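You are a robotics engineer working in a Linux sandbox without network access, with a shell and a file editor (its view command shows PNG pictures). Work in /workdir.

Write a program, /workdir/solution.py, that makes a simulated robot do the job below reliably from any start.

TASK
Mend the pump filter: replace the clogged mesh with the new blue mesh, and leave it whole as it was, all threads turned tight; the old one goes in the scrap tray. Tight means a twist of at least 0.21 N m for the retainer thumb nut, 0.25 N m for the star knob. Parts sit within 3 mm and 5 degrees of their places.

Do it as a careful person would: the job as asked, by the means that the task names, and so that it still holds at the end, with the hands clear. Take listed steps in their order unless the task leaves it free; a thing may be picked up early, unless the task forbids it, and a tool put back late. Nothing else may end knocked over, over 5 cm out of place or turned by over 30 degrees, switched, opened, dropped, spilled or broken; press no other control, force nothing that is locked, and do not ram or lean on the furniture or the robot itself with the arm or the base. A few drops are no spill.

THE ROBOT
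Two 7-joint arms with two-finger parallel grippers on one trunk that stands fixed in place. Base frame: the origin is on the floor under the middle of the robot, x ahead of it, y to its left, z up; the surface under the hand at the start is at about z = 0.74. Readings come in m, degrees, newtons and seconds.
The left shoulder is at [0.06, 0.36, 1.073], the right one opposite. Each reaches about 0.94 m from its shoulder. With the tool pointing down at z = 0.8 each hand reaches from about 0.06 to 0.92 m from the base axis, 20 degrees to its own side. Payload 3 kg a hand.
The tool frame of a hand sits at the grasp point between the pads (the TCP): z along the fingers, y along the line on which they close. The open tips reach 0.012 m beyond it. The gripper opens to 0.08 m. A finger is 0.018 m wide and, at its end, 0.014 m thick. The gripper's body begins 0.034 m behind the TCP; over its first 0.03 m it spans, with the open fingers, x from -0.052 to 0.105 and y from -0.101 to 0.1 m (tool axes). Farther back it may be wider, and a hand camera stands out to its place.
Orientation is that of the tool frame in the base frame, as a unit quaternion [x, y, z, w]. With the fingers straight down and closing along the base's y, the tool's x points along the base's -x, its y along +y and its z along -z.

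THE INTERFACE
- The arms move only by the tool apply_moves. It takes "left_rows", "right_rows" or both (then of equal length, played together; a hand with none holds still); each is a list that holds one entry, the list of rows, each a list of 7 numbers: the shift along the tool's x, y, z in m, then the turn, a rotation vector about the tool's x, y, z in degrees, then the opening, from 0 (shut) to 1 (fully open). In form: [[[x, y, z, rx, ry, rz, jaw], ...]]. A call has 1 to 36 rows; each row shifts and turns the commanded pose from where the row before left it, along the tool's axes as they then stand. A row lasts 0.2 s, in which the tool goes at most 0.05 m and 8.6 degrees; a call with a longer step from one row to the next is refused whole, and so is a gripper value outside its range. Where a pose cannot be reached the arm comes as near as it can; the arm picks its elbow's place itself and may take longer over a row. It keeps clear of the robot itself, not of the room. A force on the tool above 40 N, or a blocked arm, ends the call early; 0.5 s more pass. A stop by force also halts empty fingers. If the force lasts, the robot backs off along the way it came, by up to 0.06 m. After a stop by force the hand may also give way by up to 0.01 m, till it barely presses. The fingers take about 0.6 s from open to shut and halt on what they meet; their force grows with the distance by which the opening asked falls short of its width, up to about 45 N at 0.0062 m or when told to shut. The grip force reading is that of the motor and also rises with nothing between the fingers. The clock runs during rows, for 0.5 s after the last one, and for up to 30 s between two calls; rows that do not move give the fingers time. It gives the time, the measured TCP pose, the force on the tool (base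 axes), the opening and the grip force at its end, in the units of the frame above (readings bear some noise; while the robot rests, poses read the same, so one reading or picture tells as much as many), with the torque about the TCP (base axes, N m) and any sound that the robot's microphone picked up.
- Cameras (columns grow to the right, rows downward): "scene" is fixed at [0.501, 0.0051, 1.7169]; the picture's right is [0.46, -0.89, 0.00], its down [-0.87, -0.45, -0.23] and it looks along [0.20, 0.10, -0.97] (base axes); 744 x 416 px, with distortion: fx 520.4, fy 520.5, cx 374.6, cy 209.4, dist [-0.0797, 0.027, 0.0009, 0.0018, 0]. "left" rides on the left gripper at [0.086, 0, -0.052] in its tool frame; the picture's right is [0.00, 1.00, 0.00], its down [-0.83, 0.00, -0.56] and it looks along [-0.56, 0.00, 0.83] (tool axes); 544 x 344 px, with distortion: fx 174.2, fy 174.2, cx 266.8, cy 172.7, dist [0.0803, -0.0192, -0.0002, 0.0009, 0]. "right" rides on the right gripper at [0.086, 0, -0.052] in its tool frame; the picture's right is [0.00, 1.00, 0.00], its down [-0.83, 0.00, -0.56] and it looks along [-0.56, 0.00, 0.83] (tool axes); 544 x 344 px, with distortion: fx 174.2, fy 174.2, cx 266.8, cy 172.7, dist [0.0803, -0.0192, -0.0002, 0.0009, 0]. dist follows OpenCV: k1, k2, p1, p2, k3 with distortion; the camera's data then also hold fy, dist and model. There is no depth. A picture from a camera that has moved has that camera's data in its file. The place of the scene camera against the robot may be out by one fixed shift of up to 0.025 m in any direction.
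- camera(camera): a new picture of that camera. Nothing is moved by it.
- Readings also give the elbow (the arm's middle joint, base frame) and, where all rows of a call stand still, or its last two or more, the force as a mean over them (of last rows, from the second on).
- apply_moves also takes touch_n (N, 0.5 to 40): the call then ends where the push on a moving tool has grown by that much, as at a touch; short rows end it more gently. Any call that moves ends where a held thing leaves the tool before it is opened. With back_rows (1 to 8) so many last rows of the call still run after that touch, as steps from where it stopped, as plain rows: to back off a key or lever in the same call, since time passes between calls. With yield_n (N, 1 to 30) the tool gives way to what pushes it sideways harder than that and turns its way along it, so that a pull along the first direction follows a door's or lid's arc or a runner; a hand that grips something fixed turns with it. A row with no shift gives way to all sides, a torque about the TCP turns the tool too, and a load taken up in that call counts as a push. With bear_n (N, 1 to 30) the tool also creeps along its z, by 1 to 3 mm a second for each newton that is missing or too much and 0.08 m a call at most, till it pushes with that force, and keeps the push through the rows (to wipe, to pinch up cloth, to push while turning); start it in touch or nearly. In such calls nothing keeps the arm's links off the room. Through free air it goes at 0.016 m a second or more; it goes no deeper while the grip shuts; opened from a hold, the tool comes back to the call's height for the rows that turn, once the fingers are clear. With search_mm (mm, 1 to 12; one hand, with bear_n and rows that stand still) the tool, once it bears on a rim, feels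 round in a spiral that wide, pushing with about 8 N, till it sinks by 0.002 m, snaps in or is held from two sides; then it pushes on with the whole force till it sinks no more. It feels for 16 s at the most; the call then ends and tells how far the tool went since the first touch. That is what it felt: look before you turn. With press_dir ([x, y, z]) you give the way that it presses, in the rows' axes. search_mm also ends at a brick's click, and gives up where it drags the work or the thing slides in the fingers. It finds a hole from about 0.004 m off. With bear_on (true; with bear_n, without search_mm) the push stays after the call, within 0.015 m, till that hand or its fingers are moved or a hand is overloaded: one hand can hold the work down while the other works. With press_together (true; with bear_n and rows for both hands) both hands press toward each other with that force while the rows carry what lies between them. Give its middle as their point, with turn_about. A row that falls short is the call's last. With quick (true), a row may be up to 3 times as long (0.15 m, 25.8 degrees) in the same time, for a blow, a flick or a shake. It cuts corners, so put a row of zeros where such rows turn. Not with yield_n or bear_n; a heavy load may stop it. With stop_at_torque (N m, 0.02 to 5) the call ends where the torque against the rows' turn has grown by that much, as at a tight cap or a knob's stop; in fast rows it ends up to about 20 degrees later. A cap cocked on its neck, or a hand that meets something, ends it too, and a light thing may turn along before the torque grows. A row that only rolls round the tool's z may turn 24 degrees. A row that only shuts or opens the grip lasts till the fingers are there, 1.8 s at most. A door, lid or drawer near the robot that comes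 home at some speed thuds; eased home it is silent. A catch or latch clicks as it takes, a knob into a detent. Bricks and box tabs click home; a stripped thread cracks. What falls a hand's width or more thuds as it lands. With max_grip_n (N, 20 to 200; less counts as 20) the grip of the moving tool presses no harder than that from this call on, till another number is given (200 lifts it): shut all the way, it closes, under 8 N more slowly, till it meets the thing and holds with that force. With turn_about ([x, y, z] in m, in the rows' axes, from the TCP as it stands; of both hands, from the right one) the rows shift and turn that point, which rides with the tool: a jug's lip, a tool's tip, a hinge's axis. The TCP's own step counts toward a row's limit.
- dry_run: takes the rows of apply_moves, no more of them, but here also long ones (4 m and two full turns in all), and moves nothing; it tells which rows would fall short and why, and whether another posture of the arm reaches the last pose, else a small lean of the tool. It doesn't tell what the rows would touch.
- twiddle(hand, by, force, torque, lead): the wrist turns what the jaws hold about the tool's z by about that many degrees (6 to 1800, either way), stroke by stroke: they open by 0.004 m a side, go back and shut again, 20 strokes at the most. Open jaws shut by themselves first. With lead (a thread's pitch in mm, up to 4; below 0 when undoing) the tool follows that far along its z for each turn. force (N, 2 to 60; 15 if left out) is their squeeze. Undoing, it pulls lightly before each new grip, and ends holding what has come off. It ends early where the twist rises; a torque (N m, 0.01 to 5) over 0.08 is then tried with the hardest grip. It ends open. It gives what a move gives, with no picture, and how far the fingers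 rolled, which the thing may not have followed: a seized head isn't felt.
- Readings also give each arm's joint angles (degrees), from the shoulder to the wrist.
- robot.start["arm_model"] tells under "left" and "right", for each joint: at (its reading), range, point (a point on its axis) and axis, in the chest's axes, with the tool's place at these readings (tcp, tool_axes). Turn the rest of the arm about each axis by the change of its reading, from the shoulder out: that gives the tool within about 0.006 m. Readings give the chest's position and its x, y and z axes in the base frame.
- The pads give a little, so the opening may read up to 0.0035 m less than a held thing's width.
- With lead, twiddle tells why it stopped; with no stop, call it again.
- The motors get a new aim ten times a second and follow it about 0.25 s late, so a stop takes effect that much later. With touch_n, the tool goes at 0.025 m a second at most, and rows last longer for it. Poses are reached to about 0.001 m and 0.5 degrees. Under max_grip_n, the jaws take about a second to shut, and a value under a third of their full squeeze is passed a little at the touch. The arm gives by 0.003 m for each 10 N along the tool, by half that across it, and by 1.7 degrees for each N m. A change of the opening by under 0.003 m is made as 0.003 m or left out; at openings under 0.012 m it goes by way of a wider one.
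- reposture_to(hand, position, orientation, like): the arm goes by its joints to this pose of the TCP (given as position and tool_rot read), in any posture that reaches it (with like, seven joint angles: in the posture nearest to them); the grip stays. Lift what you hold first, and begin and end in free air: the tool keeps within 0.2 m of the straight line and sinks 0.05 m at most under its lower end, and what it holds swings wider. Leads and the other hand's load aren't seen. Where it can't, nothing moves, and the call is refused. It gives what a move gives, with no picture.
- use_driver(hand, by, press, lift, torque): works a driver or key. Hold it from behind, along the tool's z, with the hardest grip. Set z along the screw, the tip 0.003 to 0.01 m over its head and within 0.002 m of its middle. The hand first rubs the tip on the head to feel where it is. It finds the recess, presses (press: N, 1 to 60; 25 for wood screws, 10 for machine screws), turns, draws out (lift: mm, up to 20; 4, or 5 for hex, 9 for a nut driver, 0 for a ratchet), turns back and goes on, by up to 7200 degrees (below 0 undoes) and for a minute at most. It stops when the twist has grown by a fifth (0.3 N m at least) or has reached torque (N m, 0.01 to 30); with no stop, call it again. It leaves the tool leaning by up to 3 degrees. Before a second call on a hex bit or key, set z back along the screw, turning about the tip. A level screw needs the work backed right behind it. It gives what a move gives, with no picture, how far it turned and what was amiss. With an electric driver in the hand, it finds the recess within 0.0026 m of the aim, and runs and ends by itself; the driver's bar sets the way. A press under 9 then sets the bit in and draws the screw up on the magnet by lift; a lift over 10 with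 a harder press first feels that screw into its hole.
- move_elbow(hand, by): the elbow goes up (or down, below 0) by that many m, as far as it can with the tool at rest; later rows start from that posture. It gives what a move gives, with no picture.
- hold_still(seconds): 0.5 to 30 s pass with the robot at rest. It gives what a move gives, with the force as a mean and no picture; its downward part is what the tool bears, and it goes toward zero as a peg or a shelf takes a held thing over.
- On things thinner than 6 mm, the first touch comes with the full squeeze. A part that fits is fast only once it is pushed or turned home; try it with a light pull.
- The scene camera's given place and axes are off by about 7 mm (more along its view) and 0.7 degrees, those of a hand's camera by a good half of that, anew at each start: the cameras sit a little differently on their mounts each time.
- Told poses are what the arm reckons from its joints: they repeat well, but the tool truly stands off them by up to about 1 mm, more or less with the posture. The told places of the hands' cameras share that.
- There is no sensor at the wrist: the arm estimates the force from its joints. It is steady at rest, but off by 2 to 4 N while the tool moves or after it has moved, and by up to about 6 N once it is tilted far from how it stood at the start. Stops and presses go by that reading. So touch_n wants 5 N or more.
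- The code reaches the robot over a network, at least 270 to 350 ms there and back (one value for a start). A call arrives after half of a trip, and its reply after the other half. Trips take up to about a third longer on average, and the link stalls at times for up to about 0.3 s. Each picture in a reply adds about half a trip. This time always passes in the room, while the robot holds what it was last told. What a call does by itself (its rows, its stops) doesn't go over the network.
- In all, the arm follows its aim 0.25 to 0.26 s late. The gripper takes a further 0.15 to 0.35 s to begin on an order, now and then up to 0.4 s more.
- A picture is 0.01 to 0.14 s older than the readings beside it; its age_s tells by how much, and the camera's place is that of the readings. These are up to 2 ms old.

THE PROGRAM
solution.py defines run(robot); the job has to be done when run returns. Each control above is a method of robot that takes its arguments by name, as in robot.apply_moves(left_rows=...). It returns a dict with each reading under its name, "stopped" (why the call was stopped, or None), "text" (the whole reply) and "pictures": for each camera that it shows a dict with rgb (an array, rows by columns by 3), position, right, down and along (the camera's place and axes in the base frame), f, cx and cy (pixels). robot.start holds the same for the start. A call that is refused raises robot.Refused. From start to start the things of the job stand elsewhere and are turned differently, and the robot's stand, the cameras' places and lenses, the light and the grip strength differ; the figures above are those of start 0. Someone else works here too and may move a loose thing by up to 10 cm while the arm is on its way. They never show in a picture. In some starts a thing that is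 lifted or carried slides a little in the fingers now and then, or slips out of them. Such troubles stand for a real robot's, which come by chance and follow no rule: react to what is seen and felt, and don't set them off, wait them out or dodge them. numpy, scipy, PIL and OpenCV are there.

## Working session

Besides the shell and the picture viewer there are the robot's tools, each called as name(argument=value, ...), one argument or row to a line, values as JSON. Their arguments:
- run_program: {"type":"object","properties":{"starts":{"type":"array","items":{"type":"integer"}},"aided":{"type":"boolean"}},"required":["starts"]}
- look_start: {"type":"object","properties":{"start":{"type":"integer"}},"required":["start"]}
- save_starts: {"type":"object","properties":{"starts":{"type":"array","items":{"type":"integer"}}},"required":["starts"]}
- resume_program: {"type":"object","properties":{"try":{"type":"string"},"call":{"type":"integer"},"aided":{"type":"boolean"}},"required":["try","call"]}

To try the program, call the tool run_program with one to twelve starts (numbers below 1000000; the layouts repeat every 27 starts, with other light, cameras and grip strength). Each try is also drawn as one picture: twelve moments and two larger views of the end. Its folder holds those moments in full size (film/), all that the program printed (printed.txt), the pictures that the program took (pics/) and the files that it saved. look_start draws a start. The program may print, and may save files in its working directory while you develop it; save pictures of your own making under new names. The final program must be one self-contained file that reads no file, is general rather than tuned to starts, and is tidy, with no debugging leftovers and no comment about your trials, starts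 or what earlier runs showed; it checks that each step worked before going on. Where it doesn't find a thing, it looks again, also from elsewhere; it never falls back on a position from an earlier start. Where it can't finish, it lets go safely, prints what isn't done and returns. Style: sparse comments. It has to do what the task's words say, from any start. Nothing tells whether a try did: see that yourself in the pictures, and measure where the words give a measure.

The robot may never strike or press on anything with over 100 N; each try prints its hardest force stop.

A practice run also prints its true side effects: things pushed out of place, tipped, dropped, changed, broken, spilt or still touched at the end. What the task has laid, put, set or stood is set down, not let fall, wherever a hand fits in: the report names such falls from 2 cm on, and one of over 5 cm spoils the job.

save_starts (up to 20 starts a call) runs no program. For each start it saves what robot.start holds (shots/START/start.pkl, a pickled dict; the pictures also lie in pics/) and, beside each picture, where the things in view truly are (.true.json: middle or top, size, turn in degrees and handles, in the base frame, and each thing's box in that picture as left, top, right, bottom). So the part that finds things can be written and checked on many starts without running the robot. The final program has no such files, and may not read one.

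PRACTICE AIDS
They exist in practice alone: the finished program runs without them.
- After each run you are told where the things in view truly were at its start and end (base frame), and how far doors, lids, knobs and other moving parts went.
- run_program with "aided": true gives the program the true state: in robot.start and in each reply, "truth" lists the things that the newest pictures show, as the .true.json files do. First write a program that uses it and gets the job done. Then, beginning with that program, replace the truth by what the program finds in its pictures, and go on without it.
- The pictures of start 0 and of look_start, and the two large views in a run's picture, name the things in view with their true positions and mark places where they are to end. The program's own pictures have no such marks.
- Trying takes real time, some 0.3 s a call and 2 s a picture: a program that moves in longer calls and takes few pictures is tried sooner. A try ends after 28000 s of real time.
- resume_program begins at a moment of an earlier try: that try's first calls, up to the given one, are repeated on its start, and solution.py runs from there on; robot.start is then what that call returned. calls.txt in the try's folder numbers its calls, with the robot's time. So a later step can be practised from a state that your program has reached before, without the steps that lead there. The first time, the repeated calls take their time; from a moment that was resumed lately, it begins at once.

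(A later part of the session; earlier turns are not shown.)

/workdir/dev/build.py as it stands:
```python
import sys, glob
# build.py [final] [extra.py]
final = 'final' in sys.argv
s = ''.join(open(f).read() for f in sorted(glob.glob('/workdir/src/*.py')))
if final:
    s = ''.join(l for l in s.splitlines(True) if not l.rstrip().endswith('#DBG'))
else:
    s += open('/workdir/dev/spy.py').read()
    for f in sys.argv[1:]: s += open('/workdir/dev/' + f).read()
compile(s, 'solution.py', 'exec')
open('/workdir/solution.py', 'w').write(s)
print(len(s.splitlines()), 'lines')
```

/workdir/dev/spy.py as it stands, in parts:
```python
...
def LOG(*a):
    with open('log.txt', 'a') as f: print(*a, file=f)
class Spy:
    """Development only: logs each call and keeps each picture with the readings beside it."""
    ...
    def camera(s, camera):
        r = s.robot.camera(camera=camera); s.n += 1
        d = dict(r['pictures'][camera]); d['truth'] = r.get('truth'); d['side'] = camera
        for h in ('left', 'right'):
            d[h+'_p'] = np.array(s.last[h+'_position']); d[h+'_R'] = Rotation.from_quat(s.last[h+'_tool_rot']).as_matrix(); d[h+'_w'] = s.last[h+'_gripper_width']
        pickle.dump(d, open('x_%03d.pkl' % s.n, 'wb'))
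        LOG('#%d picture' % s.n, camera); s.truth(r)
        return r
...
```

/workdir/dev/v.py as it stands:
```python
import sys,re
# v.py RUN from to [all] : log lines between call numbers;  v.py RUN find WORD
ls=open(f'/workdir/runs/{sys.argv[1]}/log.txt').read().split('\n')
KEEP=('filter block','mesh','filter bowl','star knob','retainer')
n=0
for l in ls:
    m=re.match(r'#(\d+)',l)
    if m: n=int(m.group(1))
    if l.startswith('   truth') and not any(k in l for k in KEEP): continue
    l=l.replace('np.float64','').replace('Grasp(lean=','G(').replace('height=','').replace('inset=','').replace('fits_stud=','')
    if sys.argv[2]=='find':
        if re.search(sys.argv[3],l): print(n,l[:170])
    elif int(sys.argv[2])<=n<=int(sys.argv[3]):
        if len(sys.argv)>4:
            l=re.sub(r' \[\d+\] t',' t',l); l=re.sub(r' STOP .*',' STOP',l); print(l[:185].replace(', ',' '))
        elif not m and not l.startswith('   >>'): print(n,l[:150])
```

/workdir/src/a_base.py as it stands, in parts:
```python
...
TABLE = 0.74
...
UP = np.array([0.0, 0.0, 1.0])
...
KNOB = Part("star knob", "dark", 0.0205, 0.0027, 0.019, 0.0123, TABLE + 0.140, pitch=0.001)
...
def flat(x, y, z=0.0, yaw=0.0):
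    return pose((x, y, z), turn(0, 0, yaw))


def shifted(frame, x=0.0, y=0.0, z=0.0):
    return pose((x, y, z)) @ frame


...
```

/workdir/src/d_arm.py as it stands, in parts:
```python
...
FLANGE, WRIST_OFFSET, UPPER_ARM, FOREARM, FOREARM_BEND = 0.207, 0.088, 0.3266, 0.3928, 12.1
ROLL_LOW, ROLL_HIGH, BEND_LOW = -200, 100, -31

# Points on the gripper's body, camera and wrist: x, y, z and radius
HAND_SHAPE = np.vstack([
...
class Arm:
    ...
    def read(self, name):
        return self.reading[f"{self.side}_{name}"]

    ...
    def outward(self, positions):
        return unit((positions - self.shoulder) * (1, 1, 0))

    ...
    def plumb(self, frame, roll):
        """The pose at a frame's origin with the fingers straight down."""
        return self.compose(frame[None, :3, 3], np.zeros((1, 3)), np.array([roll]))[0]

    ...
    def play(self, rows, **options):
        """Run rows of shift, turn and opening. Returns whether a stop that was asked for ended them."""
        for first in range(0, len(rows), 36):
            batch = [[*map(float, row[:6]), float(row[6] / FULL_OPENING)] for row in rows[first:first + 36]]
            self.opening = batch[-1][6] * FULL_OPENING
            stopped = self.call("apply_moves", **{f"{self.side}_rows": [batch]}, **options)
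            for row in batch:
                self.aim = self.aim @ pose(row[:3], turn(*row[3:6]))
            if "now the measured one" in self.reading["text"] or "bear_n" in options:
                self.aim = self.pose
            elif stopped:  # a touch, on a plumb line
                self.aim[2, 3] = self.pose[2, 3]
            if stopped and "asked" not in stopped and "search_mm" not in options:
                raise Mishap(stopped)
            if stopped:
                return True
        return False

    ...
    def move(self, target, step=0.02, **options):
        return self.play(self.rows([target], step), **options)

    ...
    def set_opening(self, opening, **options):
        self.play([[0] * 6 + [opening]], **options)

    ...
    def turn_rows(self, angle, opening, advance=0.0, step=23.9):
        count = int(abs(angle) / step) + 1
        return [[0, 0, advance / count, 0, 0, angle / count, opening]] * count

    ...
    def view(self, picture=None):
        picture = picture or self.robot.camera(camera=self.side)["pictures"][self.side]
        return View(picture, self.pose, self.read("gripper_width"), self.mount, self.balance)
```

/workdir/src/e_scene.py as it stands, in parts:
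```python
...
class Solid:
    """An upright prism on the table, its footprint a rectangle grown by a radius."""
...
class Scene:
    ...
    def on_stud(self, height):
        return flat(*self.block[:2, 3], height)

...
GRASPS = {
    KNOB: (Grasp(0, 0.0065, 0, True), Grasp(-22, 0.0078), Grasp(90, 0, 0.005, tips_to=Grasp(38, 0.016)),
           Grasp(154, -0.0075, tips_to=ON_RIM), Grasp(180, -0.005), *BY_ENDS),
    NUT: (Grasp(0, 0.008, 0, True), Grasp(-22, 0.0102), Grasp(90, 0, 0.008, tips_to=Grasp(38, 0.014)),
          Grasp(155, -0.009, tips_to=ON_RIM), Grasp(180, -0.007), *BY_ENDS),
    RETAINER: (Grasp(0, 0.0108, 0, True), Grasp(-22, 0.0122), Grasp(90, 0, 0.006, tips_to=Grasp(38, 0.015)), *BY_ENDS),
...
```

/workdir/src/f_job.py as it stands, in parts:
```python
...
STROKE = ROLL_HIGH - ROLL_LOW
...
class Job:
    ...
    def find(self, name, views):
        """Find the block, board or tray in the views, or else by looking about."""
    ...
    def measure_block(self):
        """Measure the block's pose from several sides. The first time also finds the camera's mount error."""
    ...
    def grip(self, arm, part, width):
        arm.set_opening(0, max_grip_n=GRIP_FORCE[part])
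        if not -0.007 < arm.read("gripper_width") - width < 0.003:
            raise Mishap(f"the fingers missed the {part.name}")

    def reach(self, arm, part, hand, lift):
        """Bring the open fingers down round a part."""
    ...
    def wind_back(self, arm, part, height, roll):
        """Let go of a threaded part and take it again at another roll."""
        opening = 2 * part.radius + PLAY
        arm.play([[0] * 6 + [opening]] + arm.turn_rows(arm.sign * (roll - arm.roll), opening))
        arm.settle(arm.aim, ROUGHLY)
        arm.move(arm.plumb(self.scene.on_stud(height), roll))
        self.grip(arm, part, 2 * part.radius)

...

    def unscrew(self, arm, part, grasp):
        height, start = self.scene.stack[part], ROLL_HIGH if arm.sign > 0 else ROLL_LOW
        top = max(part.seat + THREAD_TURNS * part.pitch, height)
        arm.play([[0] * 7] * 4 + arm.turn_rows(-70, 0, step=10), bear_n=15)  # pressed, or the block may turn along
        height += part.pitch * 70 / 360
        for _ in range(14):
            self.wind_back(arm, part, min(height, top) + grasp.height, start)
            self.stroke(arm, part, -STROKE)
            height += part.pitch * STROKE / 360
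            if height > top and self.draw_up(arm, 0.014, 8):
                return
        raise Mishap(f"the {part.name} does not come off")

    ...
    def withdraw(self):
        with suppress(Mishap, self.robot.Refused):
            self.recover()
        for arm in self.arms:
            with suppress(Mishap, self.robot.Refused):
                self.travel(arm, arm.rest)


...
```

```bash
cd /workdir && grep -n -A3 "bear_n=15" runs/019_start70/log.txt | cut -c1-330 | head -12; grep -h -A2 "search_mm" runs/01[59]_start*/log.txt | grep ">>" | cut -c1-300 | head -4; ls runs/019_start70 | head -20; sed -n 20,26p runs/019_start70/calls.txt | cut -c1-300
```

```text
43:#23 [199] t 59.9 12 rows r bear_n=15 p [0.7962, -0.0747, 0.8949] tilt 0.3 F [-16.0, -4.7, 13.5] Tz -0.05 w 0.0401 g 41.1 q [-5, 70, 32] 
44-#24 [213] t 62.6 4 rows r  p [0.7981, -0.0741, 0.8864] tilt 0.2 F [-2.9, 1.0, -0.1] Tz -0.02 w 0.0551 g 0.0 q [5, 68, 98] 
45-#25 [214] t 63.7 1 rows r  p [0.7964, -0.0743, 0.893] tilt 0.3 F [-1.6, 1.0, -0.5] Tz 0.07 w 0.0551 g 0.0 q [5, 70, 98] 
46-#26 [217] t 64.7 1 rows r  p [0.7983, -0.0737, 0.8963] tilt 0.2 F [-1.7, 0.4, -0.7] Tz -0.04 w 0.0551 g 0.0 q [5, 70, 98] 
--
137:#88 [837] t 215.3 12 rows r bear_n=15 p [0.7997, -0.077, 0.8705] tilt 0.1 F [-15.8, -6.2, 13.5] Tz -0.06 w 0.0264 g 40.8 q [-1, 68, 30] 
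138-#89 [854] t 218.7 4 rows r  p [0.8003, -0.0742, 0.8619] tilt 0.2 F [-1.8, 0.7, -0.7] Tz 0.06 w 0.0414 g 0.0 q [9, 68, 97] 
139-#90 [856] t 219.7 1 rows r  p [0.7999, -0.0767, 0.8686] tilt 0.2 F [-1.8, 0.4, -0.6] Tz 0.05 w 0.0414 g 0.1 q [9, 68, 96] 
140-#91 [859] t 220.8 1 rows r  p [0.8002, -0.0742, 0.8707] tilt 0.2 F [-2.1, -0.3, 0.1] Tz -0.03 w 0.0414 g 0.1 q [9, 68, 97] 
   >> the right tool went since the first touch: [-0.0011, 0.001, -0.0076]
   >> stopped in row 3 (right hand): it sank and bears again, or is held from two sides; the commanded pose is now the measured one
   >> the right tool went since the first touch: [-0.0014, 0.0024, -0.021]
   >> stopped in row 3 (right hand): it sank and bears again, or is held from two sides; the commanded pose is now the measured one
calls.txt
film
film.png
log.txt
pics
printed.txt
solution.py
x_003.pkl
x_005.pkl
x_007.pkl
x_009.pkl
x_011.pkl
x_013.pkl
x_015.pkl
x_017.pkl
x_019.pkl
x_062.pkl
x_066.pkl
x_068.pkl
x_070.pkl
20 52.8 s apply_moves
21 54.6 s apply_moves
22 56.6 s apply_moves
23 59.9 s apply_moves
24 62.6 s apply_moves
25 63.7 s apply_moves
26 64.7 s apply_moves
```

```bash
cd /workdir && sed -n 415,470p runs/019_start64/log.txt | sed -E 's/ \[[0-9]+\] t/ t/; s/, / /g; s/np.float64//g' | cut -c1-190
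```

```text
#260 t 649.9 7 rows r  p [0.8281 -0.2055 0.8268] tilt 0.3 F [1.4 -2.7 -2.1] Tz -0.09 w 0.0644 g 0.2 q [-14 63 -104] 
#261 picture right
examine star knob [ 0.828  -0.2067  0.7576] [0. 0. 1.] scores [0.96 0.97 0.61 0.57]
#262 t 654.5 8 rows r  p [0.828 -0.207 0.8272] tilt 0.1 F [1.5 -0.5 -1.3] Tz -0.01 w 0.0644 g 0.1 q [-1 62 -20] 
#263 picture right
examine star knob [ 0.8275 -0.2064  0.7571] [0. 0. 1.] scores [0.92 0.93 0.6  0.46]
@ bring star knob stud [ 0.8275 -0.2064  0.7571] [0. 0. 1.]
@ plan right Grasp(lean=0 height=0.0065 inset=0 fits_stud=True endwise=False tips_to=None) [ 0.8275 -0.2064  0.7636] [ 0.7914 -0.0268  0.896 ] stud
#264 t 661.2 3 rows r  p [0.8269 -0.2065 0.7906] tilt 0.2 F [0.2 0.1 0.0] Tz -0.04 w 0.0554 g 0.2 q [0 59 -15] 
#265 t 663.2 6 rows r touch_n=8 p [0.8271 -0.2067 0.7635] tilt 0.2 F [0.7 -1.7 1.6] Tz 0.04 w 0.0554 g 0.0 q [0 58 -15] 
#266 t 665.0 1 rows r max_grip_n=200 p [0.8272 -0.2067 0.7635] tilt 0.2 F [0.8 -1.8 1.5] Tz 0.03 w 0.04 g 38.1 q [0 58 -15] 
#267 t 666.9 25 rows r  p [0.8278 -0.2065 0.7884] tilt 0.3 F [2.5 -1.7 -0.6] Tz 0.03 w 0.0 g 26.0 q [-8 59 -61] STOP stopped in row 5 (right hand): the held thing left the tool;
   >> stopped in row 5 (right hand): the held thing left the tool; the commanded pose is now the measured one
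@ MISHAP star knob the star knob slipped out of the fingers
#268 t 668.2 1 rows r  p [0.8277 -0.2066 0.7884] tilt 0.3 F [2.5 -1.7 -1.0] Tz 0.04 w 0.0462 g 0.0 q [-8 59 -61] 
#269 t 669.6 1 rows l  p [0.4203 0.4197 1.0728] tilt 0.4 F [-0.4 0.1 1.1] Tz -0.07 w 0.0613 g 0.1 q [-20 66 8] 
search star knob []
#270 t 671.7 6 rows r  p [0.8274 -0.2065 0.9495] tilt 0.3 F [2.0 -2.4 -0.5] Tz 0.04 w 0.0462 g 0.0 q [-8 72 -62] 
#271 picture right
   truth star knob [0.829 -0.208 0.757] yaw -92.0 tilt 0
#272 t 674.6 8 rows r  p [0.8278 -0.2072 0.9506] tilt 0.3 F [1.3 -0.4 -0.3] Tz -0.07 w 0.0462 g 0.1 q [4 73 24] 
#273 picture right
search star knob [([0.829 -0.209 0.757] 1 (0.94)) ([0.83 -0.209 0.76] -1 (0.73)) ([0.926 -0.498 0.749] 1 (0.64)) ([0.879 -0.504 0.75] -1 (0.62))]
#274 t 684.4 5 rows r  p [0.8286 -0.2091 0.8262] tilt 0.3 F [1.1 -1.4 -2.1] Tz 0.0 w 0.0462 g 0.1 q [4 62 24] 
#275 picture right
examine star knob [ 0.8289 -0.2089  0.7576] [0. 0. 1.] scores [0.91 0.91 0.59 0.55]
#276 t 689.2 8 rows r  p [0.8286 -0.2088 0.8279] tilt 0.3 F [1.6 -1.3 -0.5] Tz -0.01 w 0.0462 g 0.1 q [-13 62 -76] 
#277 picture right
examine star knob [ 0.8291 -0.2091  0.7574] [0. 0. 1.] scores [0.93 0.92 0.59 0.42]
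@ bring star knob stud [ 0.8291 -0.2091  0.7574] [0. 0. 1.]
@ plan right Grasp(lean=0 height=0.0065 inset=0 fits_stud=True endwise=False tips_to=None) [ 0.8291 -0.2091  0.7639] [ 0.8243 -0.2043  0.764 ] bench
#278 t 696.9 6 rows r  p [0.8287 -0.2094 0.7908] tilt 0.0 F [0.9 -1.2 -1.1] Tz 0.03 w 0.0552 g 0.0 q [-5 59 -28] 
#279 t 698.8 6 rows r touch_n=8 p [0.829 -0.2095 0.764] tilt 0.0 F [-0.7 -2.2 -0.2] Tz 0.01 w 0.0552 g 0.1 q [-5 58 -28] 
#280 t 700.7 1 rows r max_grip_n=200 p [0.829 -0.2095 0.7639] tilt 0.0 F [-0.6 -2.3 0.0] Tz 0.01 w 0.04 g 37.8 q [-5 58 -28] 
#281 t 702.3 4 rows r  p [0.8241 -0.2045 0.7933] tilt 0.1 F [1.5 -0.6 -0.1] Tz 0.03 w 0.04 g 38.1 q [-5 59 -28] 
#282 picture right
   truth star knob [0.824 -0.204 0.788] yaw -93.0 tilt 0
in hand star knob [ 0.8241 -0.2045  0.7868]
#283 t 705.7 10 rows r touch_n=6.5 p [0.8245 -0.2047 0.7637] tilt 0.0 F [-0.6 -0.8 -0.8] Tz 0.08 w 0.04 g 38.3 q [-5 57 -28] STOP stopped in row 10 (right hand): the force on the tool change
put down star knob height -0.3
#284 t 707.1 1 rows r  p [0.8246 -0.2047 0.7637] tilt 0.0 F [-0.5 -0.7 -0.8] Tz 0.08 w 0.054 g 0.1 q [-5 57 -28] 
#285 t 708.7 4 rows r  p [0.8241 -0.2043 0.8263] tilt 0.3 F [1.2 0.0 -1.5] Tz -0.04 w 0.054 g 0.1 q [-6 61 -33] 
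#286 picture right
   truth star knob [0.825 -0.204 0.757] yaw -92.0 tilt 0
examine star knob [ 0.8249 -0.2056  0.7576] [0. 0. 1.] scores [0.94 0.94 0.59 0.53]
#287 t 713.3 8 rows r  p [0.8251 -0.2055 0.8277] tilt 0.3 F [-0.5 -1.9 -1.1] Tz -0.06 w 0.054 g 0.0 q [-20 62 -118] 
#288 picture right
examine star knob [ 0.8253 -0.2054  0.7572] [0. 0. 1.] scores [0.93 0.94 0.59 0.45]
@ bring star knob stud [ 0.8253 -0.2054  0.7572] [0. 0. 1.]
@ plan right Grasp(lean=0 height=0.0065 inset=0 fits_stud=True endwise=False tips_to=None) [ 0.8253 -0.2054  0.7637] [ 0.7914 -0.0268  0.896 ] stud
#289 t 720.6 4 rows r  p [0.8248 -0.2057 0.7896] tilt 0.1 F [0.6 0.2 0.5] Tz 0.09 w 0.054 g 0.0 q [-22 60 -127] 
#290 t 722.6 6 rows r touch_n=8 p [0.8255 -0.2052 0.7644] tilt 0.1 F [-0.5 -0.2 2.0] Tz 0.03 w 0.054 g 0.1 q [-22 59 -127] 
#291 t 724.9 1 rows r max_grip_n=200 p [0.8255 -0.2052 0.7643] tilt 0.1 F [-0.5 -0.3 2.0] Tz 0.03 w 0.0412 g 37.8 q [-22 59 -127] 
#292 t 729.9 20 rows r  p [0.7915 -0.0269 0.9222] tilt 0.1 F [0.7 -0.3 -1.2] Tz -0.01 w 0.0412 g 37.6 q [-29 83 -194] 
#293 picture right
   truth star knob [0.791 -0.028 0.916] yaw -15.0 tilt 0
```

```bash
cd /workdir && cp -r src tmp/src_019 && python3 - <<'E'
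import re
p='src/d_arm.py'; s=open(p).read()
s=s.replace('''            if "now the measured one" in self.reading["text"] or "bear_n" in options:
                self.aim = self.pose
''','''            if "now the measured one" in self.reading["text"]:
                self.aim = self.pose
            elif "bear_n" in options:
                self.aim = self.pose @ flat(0, 0, GIVE_ALONG * options["bear_n"])
''')
s=s.replace('''ROLL_LOW, ROLL_HIGH, BEND_LOW = -200, 100, -31
''','''ROLL_LOW, ROLL_HIGH, BEND_LOW = -200, 100, -31
GIVE_ALONG, GIVE_ACROSS = 0.0005, 0.0002  # of the arm, for each newton on the tool
''')
open(p,'w').write(s)
p='src/f_job.py'; s=open(p).read()
s=s.replace('''    def unscrew(self, arm, part, grasp):
''','''    def loosen(self, arm, angle):
        """Break a thread loose. Pressed straight down, with no push aside, the block does not turn along."""
        still = [[0] * 7] * 4
        arm.play(still, bear_n=15)
        aside = np.multiply(arm.read("wrist_force"), (1, 1, 0)) @ arm.aim[:3, :3]
        arm.play([[*GIVE_ACROSS * aside, 0, 0, 0, 0], *still, *arm.turn_rows(-angle, 0, step=10)], bear_n=15)
        arm.move(arm.pose)

    def unscrew(self, arm, part, grasp):
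''')
s=s.replace('''        arm.play([[0] * 7] * 4 + arm.turn_rows(-70, 0, step=10), bear_n=15)  # pressed, or the block may turn along
''','''        self.loosen(arm, 70)
''')
open(p,'w').write(s)
E
cat > dev/e11.py <<'E'


STEPS = STEPS[:3]
_un = Job.loosen
def _loosen(self, arm, angle):
    _un(self, arm, angle); arm.view()
Job.loosen = _loosen
_wd = Job.withdraw
def _withdraw(self):
    self.measure_block(); _wd(self)
Job.withdraw = _withdraw
E
python3 dev/build.py e11.py
```

```text
1489 lines
```

run_program(
  starts=[70,56,36,75],
  aided=true,
)

```text
start 70: the program ran to its end; ended at 341 s after 142 calls; force stops 0; side effects: none; picture: runs/020_start70/film.png
truly, at the start (base frame, m): pump filter block middle [0.797, -0.074, 0.817], turned -119.0 degrees; blue mesh middle [0.821, -0.363, 0.777], turned 35.0 degrees; filter bowl middle [0.797, -0.074, 0.83], turned -119.0 degrees; star knob middle [0.797, -0.074, 0.889], turned -119.0 degrees; scrap top [0.913, 0.147, 0.744], turned -105.0 degrees
truly, at the end (base frame, m): pump filter block middle [0.8, -0.075, 0.817], turned -104.0 degrees; blue mesh middle [0.821, -0.363, 0.777], turned 35.0 degrees; mesh retainer middle [0.801, -0.075, 0.85], turned -104.0 degrees; filter bowl middle [0.738, -0.441, 0.797], turned -137.0 degrees; retainer thumb nut middle [0.732, -0.222, 0.747], turned -33.0 degrees; star knob middle [0.783, -0.209, 0.749], turned 42.0 degrees; clogged mesh middle [0.801, -0.075, 0.816], turned -104.0 degrees; scrap top [0.913, 0.147, 0.744], turned -105.0 degrees
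The filter is mended.

start 56: the program ran to its end; ended at 334 s after 137 calls; force stops 0; side effects: none; picture: runs/020_start56/film.png
truly, at the start (base frame, m): pump filter block middle [0.816, -0.168, 0.817], turned -110.0 degrees; blue mesh middle [0.841, -0.331, 0.777], turned 70.0 degrees; filter bowl middle [0.816, -0.168, 0.83], turned -110.0 degrees; star knob middle [0.816, -0.168, 0.889], turned -110.0 degrees; scrap top [0.831, 0.159, 0.744], turned -109.0 degrees; scrap tray middle [0.831, 0.159, 0.752], turned -109.0 degrees; white work shorts middle [0.744, 0.421, 0.773], its own corners (two of the hem, then the upper outer ends) [[0.698, 0.431, 0.741], [0.707, 0.302, 0.741], [0.812, 0.302, 0.746], [0.837, 0.451, 0.742]], the middle of its top edge [0.764, 0.345, 0.741], 18% lying open; folded work shorts middle [0.75, 0.219, 0.658], turned -89.0 degrees
truly, at the end (base frame, m): pump filter block middle [0.816, -0.165, 0.817], turned -96.0 degrees; blue mesh middle [0.841, -0.331, 0.777], turned 70.0 degrees; mesh retainer middle [0.816, -0.165, 0.85], turned -96.0 degrees; filter bowl middle [0.878, -0.474, 0.797], turned -133.0 degrees; retainer thumb nut middle [0.679, -0.421, 0.755], turned -6.0 degrees; star knob middle [0.753, -0.421, 0.757], turned -35.0 degrees; clogged mesh middle [0.817, -0.165, 0.816], turned -96.0 degrees; scrap top [0.831, 0.159, 0.744], turned -109.0 degrees; white work shorts middle [0.744, 0.421, 0.773], its own corners (two of the hem, then the upper outer ends) [[0.698, 0.431, 0.741], [0.707, 0.302, 0.741], [0.812, 0.302, 0.746], [0.837, 0.451, 0.742]], the middle of its top edge [0.764, 0.345, 0.741], 18% lying open
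truly, parts that move: battery pack A latch turns from 0 (shut) to 60 (open) degrees: 0 at the start, 0 to 0 on the way, 0 at the end
The filter is mended.

start 36: the program ran to its end; ended at 316 s after 136 calls; force stops 0; side effects: none; picture: runs/020_start36/film.png
truly, at the start (base frame, m): pump filter block middle [0.768, -0.093, 0.817], turned -109.0 degrees; blue mesh middle [0.69, -0.299, 0.777], turned -179.0 degrees; filter bowl middle [0.768, -0.093, 0.83], turned -109.0 degrees; star knob middle [0.768, -0.093, 0.889], turned -109.0 degrees; scrap top [0.775, 0.147, 0.744], turned -127.0 degrees; scrap tray middle [0.775, 0.147, 0.752], turned -127.0 degrees; white work shorts middle [0.694, 0.471, 0.773], its own corners (two of the hem, then the upper outer ends) [[0.648, 0.481, 0.741], [0.657, 0.352, 0.741], [0.762, 0.352, 0.746], [0.787, 0.501, 0.742]], the middle of its top edge [0.714, 0.395, 0.741], 18% lying open; parts board middle [0.69, -0.413, 0.75], turned -89.0 degrees
truly, at the end (base frame, m): pump filter block middle [0.77, -0.094, 0.817], turned -109.0 degrees; blue mesh middle [0.69, -0.299, 0.777], turned -179.0 degrees; mesh retainer middle [0.771, -0.094, 0.85], turned -109.0 degrees; filter bowl middle [0.601, -0.413, 0.797], turned -137.0 degrees; retainer thumb nut middle [0.728, -0.449, 0.755], turned 128.0 degrees; star knob middle [0.783, -0.394, 0.757], turned 131.0 degrees; clogged mesh middle [0.771, -0.094, 0.816], turned -108.0 degrees; scrap top [0.775, 0.147, 0.744], turned -127.0 degrees; white work shorts middle [0.694, 0.471, 0.773], its own corners (two of the hem, then the upper outer ends) [[0.648, 0.481, 0.741], [0.657, 0.352, 0.741], [0.762, 0.352, 0.746], [0.787, 0.501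, 0.742]], the middle of its top edge [0.714, 0.395, 0.741], 18% lying open; parts board middle [0.69, -0.413, 0.75], turned -89.0 degrees
truly, parts that move: battery pack A latch turns from 0 (shut) to 60 (open) degrees: 0 at the start, 0 to 0 on the way, 0 at the end
The filter is mended.

start 75: the program ran to its end; ended at 324 s after 137 calls; force stops 0; side effects: none; picture: runs/020_start75/film.png
truly, at the start (base frame, m): pump filter block middle [0.693, 0.037, 0.817], turned -40.0 degrees; blue mesh middle [0.559, -0.209, 0.769], turned 136.0 degrees; filter bowl middle [0.693, 0.037, 0.83], turned -40.0 degrees; star knob middle [0.693, 0.037, 0.889], turned -40.0 degrees; scrap top [0.623, 0.242, 0.744], turned -88.0 degrees; scrap tray middle [0.623, 0.242, 0.752], turned -88.0 degrees; parts board middle [0.733, -0.253, 0.75], turned -93.0 degrees; white work shorts middle [0.694, 0.571, 0.773], its own corners (two of the hem, then the upper outer ends) [[0.648, 0.581, 0.741], [0.657, 0.452, 0.741], [0.761, 0.453, 0.746], [0.787, 0.601, 0.742]], the middle of its top edge [0.714, 0.495, 0.741], 18% lying open
truly, at the end (base frame, m): pump filter block middle [0.694, 0.038, 0.817], turned -40.0 degrees; blue mesh middle [0.559, -0.209, 0.769], turned 136.0 degrees; mesh retainer middle [0.695, 0.038, 0.85], turned -39.0 degrees; filter bowl middle [0.824, -0.255, 0.797], turned -65.0 degrees; retainer thumb nut middle [0.685, -0.233, 0.755], turned 137.0 degrees; star knob middle [0.722, -0.163, 0.757], turned 153.0 degrees; clogged mesh middle [0.695, 0.039, 0.816], turned -40.0 degrees; scrap top [0.623, 0.242, 0.744], turned -88.0 degrees; scrap tray middle [0.623, 0.242, 0.752], turned -88.0 degrees; white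 work shorts middle [0.694, 0.571, 0.773], its own corners (two of the hem, then the upper outer ends) [[0.648, 0.581, 0.741], [0.657, 0.452, 0.741], [0.761, 0.453, 0.746], [0.787, 0.601, 0.742]], the middle of its top edge [0.714, 0.495, 0.741], 18% lying open
truly, parts that move: battery pack A latch turns from 0 (shut) to 60 (open) degrees: 0 at the start, 0 to 0 on the way, 0 at the end
The filter is mended.
```

```bash
cd /workdir; for s in 70 56; do echo == $s; python3 dev/v.py 020_start$s find 'truth pump|bear_n|^block|truth star|truth retainer' | sed -E 's/ \[[0-9]+\] t/ t/; s/, / /g' | cut -c1-150; done
```

```text
== 70
0    truth pump filter block [0.797 -0.074 0.817] yaw -119.0 tilt 0
0    truth star knob [0.797 -0.074 0.889] yaw -119.0 tilt 0
9 block [ 0.7983 -0.074 ] 60.7 score 0.92 moved 10.3
19 block [ 0.7983 -0.074 ] 60.7 score 0.95 moved 0.0
23 #23 t 61.1 4 rows r bear_n=15 p [0.7968 -0.0739 0.8949] tilt 0.3 F [-14.2 -4.6 15.4] Tz 0.18 w 0.0406 g 40.6 q [5 69 98] 
24 #24 t 64.5 13 rows r bear_n=15 p [0.7963 -0.0747 0.8943] tilt 0.6 F [-3.4 -0.7 14.6] Tz 0.0 w 0.0401 g 40.8 q [-4 68 32] 
26    truth star knob [0.797 -0.074 0.89] yaw -53.0 tilt 0
64    truth pump filter block [0.799 -0.075 0.817] yaw -108.0 tilt 0
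64    truth star knob [0.783 -0.209 0.779] yaw 43.0 tilt 0
68    truth star knob [0.783 -0.209 0.749] yaw 42.0 tilt 0
72 block [ 0.801  -0.0751] 71.2 score 0.96 moved 2.9
84    truth retainer thumb nut [0.799 -0.075 0.862] yaw -108.0 tilt 0
86 block [ 0.801  -0.0746] 71.2 score 0.92 moved 0.5
90 #90 t 221.2 4 rows r bear_n=15 p [0.7994 -0.075 0.8694] tilt 0.2 F [-13.4 -4.1 15.3] Tz 0.09 w 0.0271 g 41.2 q [9 68 97] 
91 #91 t 224.6 13 rows r bear_n=15 p [0.7972 -0.0749 0.8692] tilt 0.3 F [-10.3 -3.1 16.1] Tz -0.03 w 0.0264 g 40.7 q [-1 66 31] 
93    truth pump filter block [0.8 -0.075 0.817] yaw -108.0 tilt 0
93    truth retainer thumb nut [0.8 -0.075 0.862] yaw -54.0 tilt 0
131    truth pump filter block [0.8 -0.075 0.817] yaw -104.0 tilt 0
131    truth retainer thumb nut [0.732 -0.221 0.778] yaw -32.0 tilt 0
135    truth retainer thumb nut [0.732 -0.222 0.747] yaw -33.0 tilt 0
139 block [ 0.8018 -0.0746] 75.6 score 0.91 moved 0.8
== 56
0    truth pump filter block [0.816 -0.168 0.817] yaw -110.0 tilt 0
0    truth star knob [0.816 -0.168 0.889] yaw -110.0 tilt 0
9 block [ 0.8168 -0.1667] 70.5 score 0.92 moved 13.9
19 block [ 0.8169 -0.1665] 70.6 score 0.88 moved 0.2
23 #23 t 58.3 4 rows r bear_n=15 p [0.8161 -0.1664 0.8959] tilt 0.1 F [-10.6 -2.0 15.5] Tz -0.18 w 0.041 g 38.2 q [6 66 97] 
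24 #24 t 61.8 13 rows r bear_n=15 p [0.8145 -0.1673 0.8958] tilt 0.4 F [-9.8 -2.3 15.7] Tz -0.34 w 0.0408 g 36.8 q [-3 65 31] 
26    truth star knob [0.816 -0.168 0.89] yaw -39.0 tilt 0
58    truth pump filter block [0.816 -0.167 0.817] yaw -112.0 tilt 0
58    truth star knob [0.755 -0.421 0.787] yaw -34.0 tilt 0
62    truth star knob [0.753 -0.421 0.757] yaw -35.0 tilt 0
66 block [ 0.8169 -0.1658] 68.4 score 0.90 moved 0.7
78    truth retainer thumb nut [0.816 -0.167 0.862] yaw -112.0 tilt 0
80 block [ 0.8167 -0.1657] 68.4 score 0.97 moved 0.2
85 #85 t 211.0 4 rows r bear_n=15 p [0.8156 -0.1655 0.8696] tilt 0.2 F [-10.1 -1.1 15.7] Tz -0.22 w 0.0269 g 38.4 q [22 66 91] 
86 #86 t 214.4 13 rows r bear_n=15 p [0.8131 -0.1659 0.869] tilt 0.2 F [-12.4 -3.3 16.1] Tz -0.07 w 0.0264 g 38.1 q [11 64 26] 
88    truth retainer thumb nut [0.816 -0.167 0.862] yaw -61.0 tilt 0
126    truth pump filter block [0.816 -0.165 0.817] yaw -96.0 tilt 0
126    truth retainer thumb nut [0.682 -0.422 0.786] yaw -5.0 tilt 0
130    truth retainer thumb nut [0.679 -0.421 0.755] yaw -6.0 tilt 0
134 block [ 0.8165 -0.1634] 84.0 score 0.91 moved 2.3
```

```bash
cd /workdir && python3 dev/v.py 020_start56 81 125 a | grep -v "^   " | cut -c1-135
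```

```text
#81 t 204.0 12 rows r  p [0.817 -0.1651 0.9164] tilt 0.2 F [-0.5 -0.2 0.8] Tz -0.04 w 0.0408 g 0.1 q [20 70 93] 
#82 t 206.8 10 rows r touch_n=8 p [0.8169 -0.1643 0.8696] tilt 0.2 F [0.1 0.2 1.1] Tz -0.18 w 0.0408 g 0.0 q [22 66 91] 
#83 t 207.9 1 rows r  p [0.8164 -0.1656 0.8698] tilt 0.2 F [0.2 0.6 0.9] Tz -0.19 w 0.0408 g 0.0 q [22 66 91] 
#84 t 209.3 1 rows r max_grip_n=200 p [0.8156 -0.1655 0.8696] tilt 0.2 F [-3.1 0.1 1.0] Tz -0.2 w 0.0269 g 37.9 q [22 66 91] 
#85 t 211.0 4 rows r bear_n=15 p [0.8156 -0.1655 0.8696] tilt 0.2 F [-10.1 -1.1 15.7] Tz -0.22 w 0.0269 g 38.4 q [22 66 91] 
#86 t 214.4 13 rows r bear_n=15 p [0.8131 -0.1659 0.869] tilt 0.2 F [-12.4 -3.3 16.1] Tz -0.07 w 0.0264 g 38.1 q [11 64 26] 
#87 t 215.5 1 rows r  p [0.8131 -0.1659 0.869] tilt 0.0 F [-7.2 -1.4 4.2] Tz -0.05 w 0.0264 g 37.6 q [11 64 26] 
#88 picture right
#89 t 218.5 4 rows r  p [0.8142 -0.1653 0.8678] tilt 0.2 F [0.4 0.4 0.2] Tz 0.08 w 0.0413 g 0.0 q [21 65 92] 
#90 t 219.6 1 rows r  p [0.8174 -0.1657 0.87] tilt 0.2 F [0.0 0.6 0.2] Tz 0.09 w 0.0413 g 0.1 q [21 66 92] 
#91 t 221.0 1 rows r max_grip_n=200 p [0.8158 -0.1652 0.869] tilt 0.2 F [-6.1 -0.5 0.5] Tz 0.03 w 0.0269 g 38.2 q [21 65 92] 
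#92 t 224.5 13 rows r  p [0.8184 -0.1684 0.8699] tilt 0.3 F [3.5 -4.5 -0.4] Tz -0.13 w 0.0264 g 38.3 q [-22 66 -192] 
#93 t 229.0 14 rows r  p [0.8174 -0.1651 0.8716] tilt 0.2 F [0.5 1.1 1.0] Tz -0.14 w 0.0415 g 0.1 q [19 67 93] 
#94 t 230.0 1 rows r  p [0.8177 -0.1654 0.8713] tilt 0.2 F [0.7 0.8 1.2] Tz -0.08 w 0.0415 g 0.1 q [19 66 93] 
#95 t 231.5 1 rows r max_grip_n=200 p [0.8174 -0.1652 0.87] tilt 0.2 F [-1.9 0.6 1.7] Tz -0.1 w 0.0264 g 38.3 q [19 66 93] 
#96 t 235.1 13 rows r  p [0.8189 -0.1673 0.8711] tilt 0.1 F [4.2 -0.7 0.0] Tz 0.02 w 0.0264 g 38.4 q [-24 67 -192] 
#97 t 239.6 14 rows r  p [0.8182 -0.1658 0.8726] tilt 0.1 F [-0.7 0.1 -0.7] Tz -0.19 w 0.0415 g 0.1 q [18 66 93] 
#98 t 240.7 1 rows r  p [0.8171 -0.166 0.8716] tilt 0.2 F [-0.8 0.2 -0.5] Tz -0.1 w 0.0415 g 0.1 q [18 66 93] 
#99 t 242.1 1 rows r max_grip_n=200 p [0.8161 -0.1661 0.8712] tilt 0.2 F [-5.7 -0.9 0.3] Tz -0.15 w 0.0264 g 37.9 q [18 66 93] 
#100 t 245.6 13 rows r  p [0.8185 -0.1661 0.8722] tilt 0.2 F [6.0 -0.9 -1.2] Tz -0.18 w 0.0264 g 37.8 q [-25 67 -191] 
#101 t 250.0 14 rows r  p [0.817 -0.1659 0.8729] tilt 0.3 F [0.7 0.1 0.6] Tz -0.09 w 0.0415 g 0.1 q [17 66 93] 
#102 t 251.1 1 rows r  p [0.8172 -0.1658 0.8734] tilt 0.3 F [0.7 -0.1 0.3] Tz -0.06 w 0.0415 g 0.0 q [17 66 93] 
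#103 t 252.5 1 rows r max_grip_n=200 p [0.8159 -0.1653 0.8733] tilt 0.2 F [-5.6 -0.4 0.6] Tz 0.02 w 0.0264 g 37.4 q [17 65 93] 
#104 t 256.0 13 rows r  p [0.8179 -0.1683 0.8742] tilt 0.4 F [4.0 -2.3 -1.8] Tz -0.02 w 0.0264 g 37.5 q [-27 67 -190] 
#105 t 260.5 14 rows r  p [0.8172 -0.1659 0.8745] tilt 0.2 F [-0.4 -0.1 0.1] Tz -0.2 w 0.0415 g 0.0 q [16 66 94] 
#106 t 261.5 1 rows r  p [0.8168 -0.1657 0.8741] tilt 0.2 F [-0.4 0.6 -0.5] Tz -0.27 w 0.0415 g 0.0 q [15 66 94] 
#107 t 263.0 1 rows r max_grip_n=200 p [0.8155 -0.1657 0.8745] tilt 0.1 F [-6.8 -0.6 -0.5] Tz -0.2 w 0.0264 g 37.8 q [15 65 94] 
#108 t 266.4 13 rows r  p [0.815 -0.1598 0.8752] tilt 0.1 F [-2.2 7.8 -1.1] Tz -0.05 w 0.0264 g 37.8 q [-28 68 -190] 
#109 t 271.0 14 rows r  p [0.817 -0.1661 0.8746] tilt 0.1 F [0.1 0.6 0.6] Tz -0.06 w 0.0415 g 0.1 q [15 66 94] 
#110 t 272.1 1 rows r  p [0.817 -0.1653 0.8766] tilt 0.0 F [-0.2 0.6 0.2] Tz -0.18 w 0.0415 g 0.1 q [14 66 94] 
#111 t 273.5 1 rows r max_grip_n=200 p [0.8154 -0.1656 0.8763] tilt 0.1 F [-6.7 -0.9 0.9] Tz -0.17 w 0.0264 g 38.2 q [14 66 94] 
#112 t 277.1 13 rows r  p [0.815 -0.1663 0.8767] tilt 0.1 F [-7.3 -1.8 0.6] Tz -0.24 w 0.0264 g 37.5 q [-28 67 -190] 
#113 t 281.5 14 rows r  p [0.8164 -0.1658 0.8778] tilt 0.1 F [0.9 1.2 -0.3] Tz -0.14 w 0.0415 g 0.0 q [14 66 95] 
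#114 t 282.6 1 rows r  p [0.8166 -0.1655 0.8769] tilt 0.1 F [0.7 1.3 0.4] Tz -0.07 w 0.0415 g 0.1 q [14 66 94] 
#115 t 284.0 1 rows r max_grip_n=200 p [0.8151 -0.1655 0.8765] tilt 0.2 F [-5.0 0.2 1.0] Tz -0.06 w 0.0264 g 37.5 q [14 65 94] 
#116 t 287.5 13 rows r  p [0.815 -0.1653 0.8778] tilt 0.2 F [-7.4 0.1 1.9] Tz -0.19 w 0.0264 g 38.2 q [-29 68 -190] 
#117 t 289.1 5 rows r touch_n=8 p [0.8149 -0.1653 0.8777] tilt 0.4 F [-6.5 -0.6 -0.2] Tz -0.16 w 0.0264 g 37.8 q [-29 69 -190] STOP
draw up 0.014 True rose 0.2 [-6.5 -0.6 -0.2]
#118 t 290.1 1 rows r  p [0.8153 -0.1653 0.8779] tilt 0.5 F [-7.2 0.2 -0.1] Tz -0.16 w 0.0264 g 37.9 q [-29 69 -190] 
#119 t 294.6 14 rows r  p [0.817 -0.1655 0.8785] tilt 0.3 F [0.2 0.4 0.2] Tz -0.15 w 0.0415 g 0.0 q [14 65 95] 
#120 t 295.6 1 rows r  p [0.8171 -0.1656 0.8772] tilt 0.4 F [0.1 0.3 1.0] Tz -0.08 w 0.0415 g 0.1 q [14 65 94] 
#121 t 297.5 1 rows r max_grip_n=200 p [0.8157 -0.1655 0.8768] tilt 0.1 F [-5.0 -0.7 1.3] Tz -0.06 w 0.0264 g 37.9 q [14 66 94] 
#122 t 300.9 13 rows r  p [0.8156 -0.1652 0.8778] tilt 0.3 F [-6.6 1.3 0.2] Tz -0.14 w 0.0264 g 38.3 q [-29 69 -190] 
#123 t 303.0 5 rows r touch_n=8 p [0.8162 -0.1657 0.8927] tilt 0.3 F [-1.5 0.6 -1.6] Tz -0.12 w 0.0264 g 37.3 q [-28 70 -190] 
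draw up 0.014 False rose 14.2 [-1.5 0.6 -1.6]
#124 t 305.0 6 rows r touch_n=13 p [0.8165 -0.1653 0.9216] tilt 0.3 F [0.2 0.3 -0.2] Tz -0.17 w 0.0264 g 38.3 q [-28 72 -190] 
draw up 0.029458333333333808 False rose 29.1 [0.2 0.3 -0.2]
#125 t 310.9 25 rows r  p [0.6829 -0.4212 0.7939] tilt 0.4 F [0.6 0.3 -0.3] Tz -0.02 w 0.0264 g 38.3 q [1 34 -46] 
```

```bash
cd /workdir && cat > dev/e12.py <<'E'


def run(robot):
    robot = Spy(robot)
    job = Job(robot); scene = job.scene
    job.views = [arm.view(robot.start["pictures"][arm.side]) for arm in job.arms]
    scene.leaflet = Solid(flat(1.2, 0), (0, 0), 0, TABLE)
    for name in ("block", "board", "tray"): job.find(name, job.views)
    job.measure_block(); job.measure_block()
    arm, part, grasp = job.arms[0], KNOB, GRASPS[KNOB][0]
    z = part.seat + grasp.height
    arm.opening = 0.055
    job.reach(arm, part, arm.plumb(scene.on_stud(z), ROLL_HIGH), 0.025)
    job.grip(arm, part, 0.041)
    def truth():
        r = robot.robot.camera(camera='scene'); robot.n += 1
        t = r['truth']; t = t['things'] if isinstance(t, dict) else t
        return [(th['centre'], th['yaw']) for th in t if 'filter block' in th['name']]
    job.loosen(arm, 70)
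    LOG('EXP start', truth())
    for mode in 'ACDEB':
        for sign in (-1, -1, -1, -1, 1, 1, 1, 1):
            job.wind_back(arm, part, z, ROLL_HIGH if sign < 0 else ROLL_LOW)
            F0 = np.multiply(arm.read('wrist_force'), (1, 1, 0))
            R = arm.aim[:3, :3]
            adv = part.pitch * sign * STROKE / 360
            rows = arm.turn_rows(sign * STROKE, 0, adv)
            start = arm.aim
            if mode == 'A': arm.play(rows)
            if mode == 'B': arm.play([[*(F0 * GIVE_ACROSS) @ R, 0, 0, 0, 0]] + rows)
            if mode == 'C':
                sh = F0 * GIVE_ACROSS - 0.0065 * UP - 0.0012 * arm.outward(arm.aim[:3, 3])
                arm.play([[*sh @ R, 0, 0, 0, 0], [0] * 7] + rows)
            if mode == 'D': arm.play([[0] * 7] + arm.turn_rows(sign * STROKE, 0), yield_n=3)
            if mode == 'E': arm.play([[*(F0 * GIVE_ACROSS) @ R, 0, 0, 0, 0]] + arm.turn_rows(sign * STROKE, 0, adv, 11))
            F1, q = arm.read('wrist_force'), arm.read('joint angles')[6]
            if mode == 'C': arm.move(shifted(arm.aim, z=0.0065))
            if mode == 'D': arm.aim = arm.pose
            z -= adv
            LOG('EXP', mode, sign, F0[:2], F1, q, truth())
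        arm.set_opening(0.055)
        job.measure_block()
        job.reach(arm, part, arm.plumb(scene.on_stud(z), ROLL_HIGH), 0.025)
        job.grip(arm, part, 0.041)
    arm.set_opening(0.06)
    job.withdraw()
E
python3 dev/build.py e12.py
```

```text
1524 lines
```

run_program(
  starts=[70,56,73],
  aided=true,
)

```text
start 70: the program ran to its end; ended at 601 s after 272 calls; force stops 0; side effects: none; picture: runs/021_start70/film.png
truly, at the start (base frame, m): pump filter block middle [0.797, -0.074, 0.817], turned -119.0 degrees; blue mesh middle [0.821, -0.363, 0.777], turned 35.0 degrees; filter bowl middle [0.797, -0.074, 0.83], turned -119.0 degrees; star knob middle [0.797, -0.074, 0.889], turned -119.0 degrees; scrap top [0.913, 0.147, 0.744], turned -105.0 degrees
truly, at the end (base frame, m): pump filter block middle [0.798, -0.072, 0.817], turned -118.0 degrees; blue mesh middle [0.821, -0.363, 0.777], turned 35.0 degrees; filter bowl middle [0.799, -0.072, 0.83], turned -118.0 degrees; star knob middle [0.798, -0.072, 0.89], turned -65.0 degrees; scrap top [0.913, 0.147, 0.744], turned -105.0 degrees

start 56: the program ran to its end; ended at 599 s after 271 calls; force stops 0; side effects: none; picture: runs/021_start56/film.png
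truly, at the start (base frame, m): pump filter block middle [0.816, -0.168, 0.817], turned -110.0 degrees; blue mesh middle [0.841, -0.331, 0.777], turned 70.0 degrees; filter bowl middle [0.816, -0.168, 0.83], turned -110.0 degrees; star knob middle [0.816, -0.168, 0.889], turned -110.0 degrees; scrap top [0.831, 0.159, 0.744], turned -109.0 degrees; scrap tray middle [0.831, 0.159, 0.752], turned -109.0 degrees; white work shorts middle [0.744, 0.421, 0.773], its own corners (two of the hem, then the upper outer ends) [[0.698, 0.431, 0.741], [0.707, 0.302, 0.741], [0.812, 0.302, 0.746], [0.837, 0.451, 0.742]], the middle of its top edge [0.764, 0.345, 0.741], 18% lying open; folded work shorts middle [0.75, 0.219, 0.658], turned -89.0 degrees
truly, at the end (base frame, m): pump filter block middle [0.817, -0.166, 0.817], turned -110.0 degrees; blue mesh middle [0.841, -0.331, 0.777], turned 70.0 degrees; filter bowl middle [0.818, -0.166, 0.83], turned -109.0 degrees; star knob middle [0.817, -0.166, 0.89], turned -41.0 degrees; scrap top [0.831, 0.159, 0.744], turned -109.0 degrees; white work shorts middle [0.744, 0.421, 0.773], its own corners (two of the hem, then the upper outer ends) [[0.698, 0.431, 0.741], [0.707, 0.302, 0.741], [0.812, 0.302, 0.746], [0.837, 0.451, 0.742]], the middle of its top edge [0.764, 0.345, 0.741], 18% lying open

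start 73: the program ran to its end; ended at 591 s after 273 calls; force stops 0; side effects: none; picture: runs/021_start73/film.png
truly, at the start (base frame, m): pump filter block middle [0.744, -0.058, 0.817], turned -65.0 degrees; blue mesh middle [0.578, -0.341, 0.777], turned -86.0 degrees; filter bowl middle [0.744, -0.058, 0.83], turned -65.0 degrees; star knob middle [0.744, -0.058, 0.889], turned -65.0 degrees; scrap top [0.832, 0.164, 0.744], turned -76.0 degrees; parts board middle [0.718, -0.361, 0.75], turned -74.0 degrees; white work shorts middle [0.694, 0.471, 0.773], its own corners (two of the hem, then the upper outer ends) [[0.648, 0.481, 0.741], [0.657, 0.352, 0.741], [0.762, 0.352, 0.746], [0.787, 0.501, 0.742]], the middle of its top edge [0.714, 0.395, 0.741], 18% lying open
truly, at the end (base frame, m): pump filter block middle [0.739, -0.056, 0.817], turned -61.0 degrees; blue mesh middle [0.578, -0.341, 0.777], turned -86.0 degrees; filter bowl middle [0.738, -0.057, 0.83], turned -61.0 degrees; star knob middle [0.739, -0.056, 0.889], turned -62.0 degrees; scrap top [0.832, 0.164, 0.744], turned -76.0 degrees; white work shorts middle [0.694, 0.471, 0.773], its own corners (two of the hem, then the upper outer ends) [[0.648, 0.481, 0.741], [0.657, 0.352, 0.741], [0.762, 0.352, 0.746], [0.787, 0.501, 0.742]], the middle of its top edge [0.714, 0.395, 0.741], 18% lying open; parts board middle [0.718, -0.361, 0.75], turned -74.0 degrees
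```

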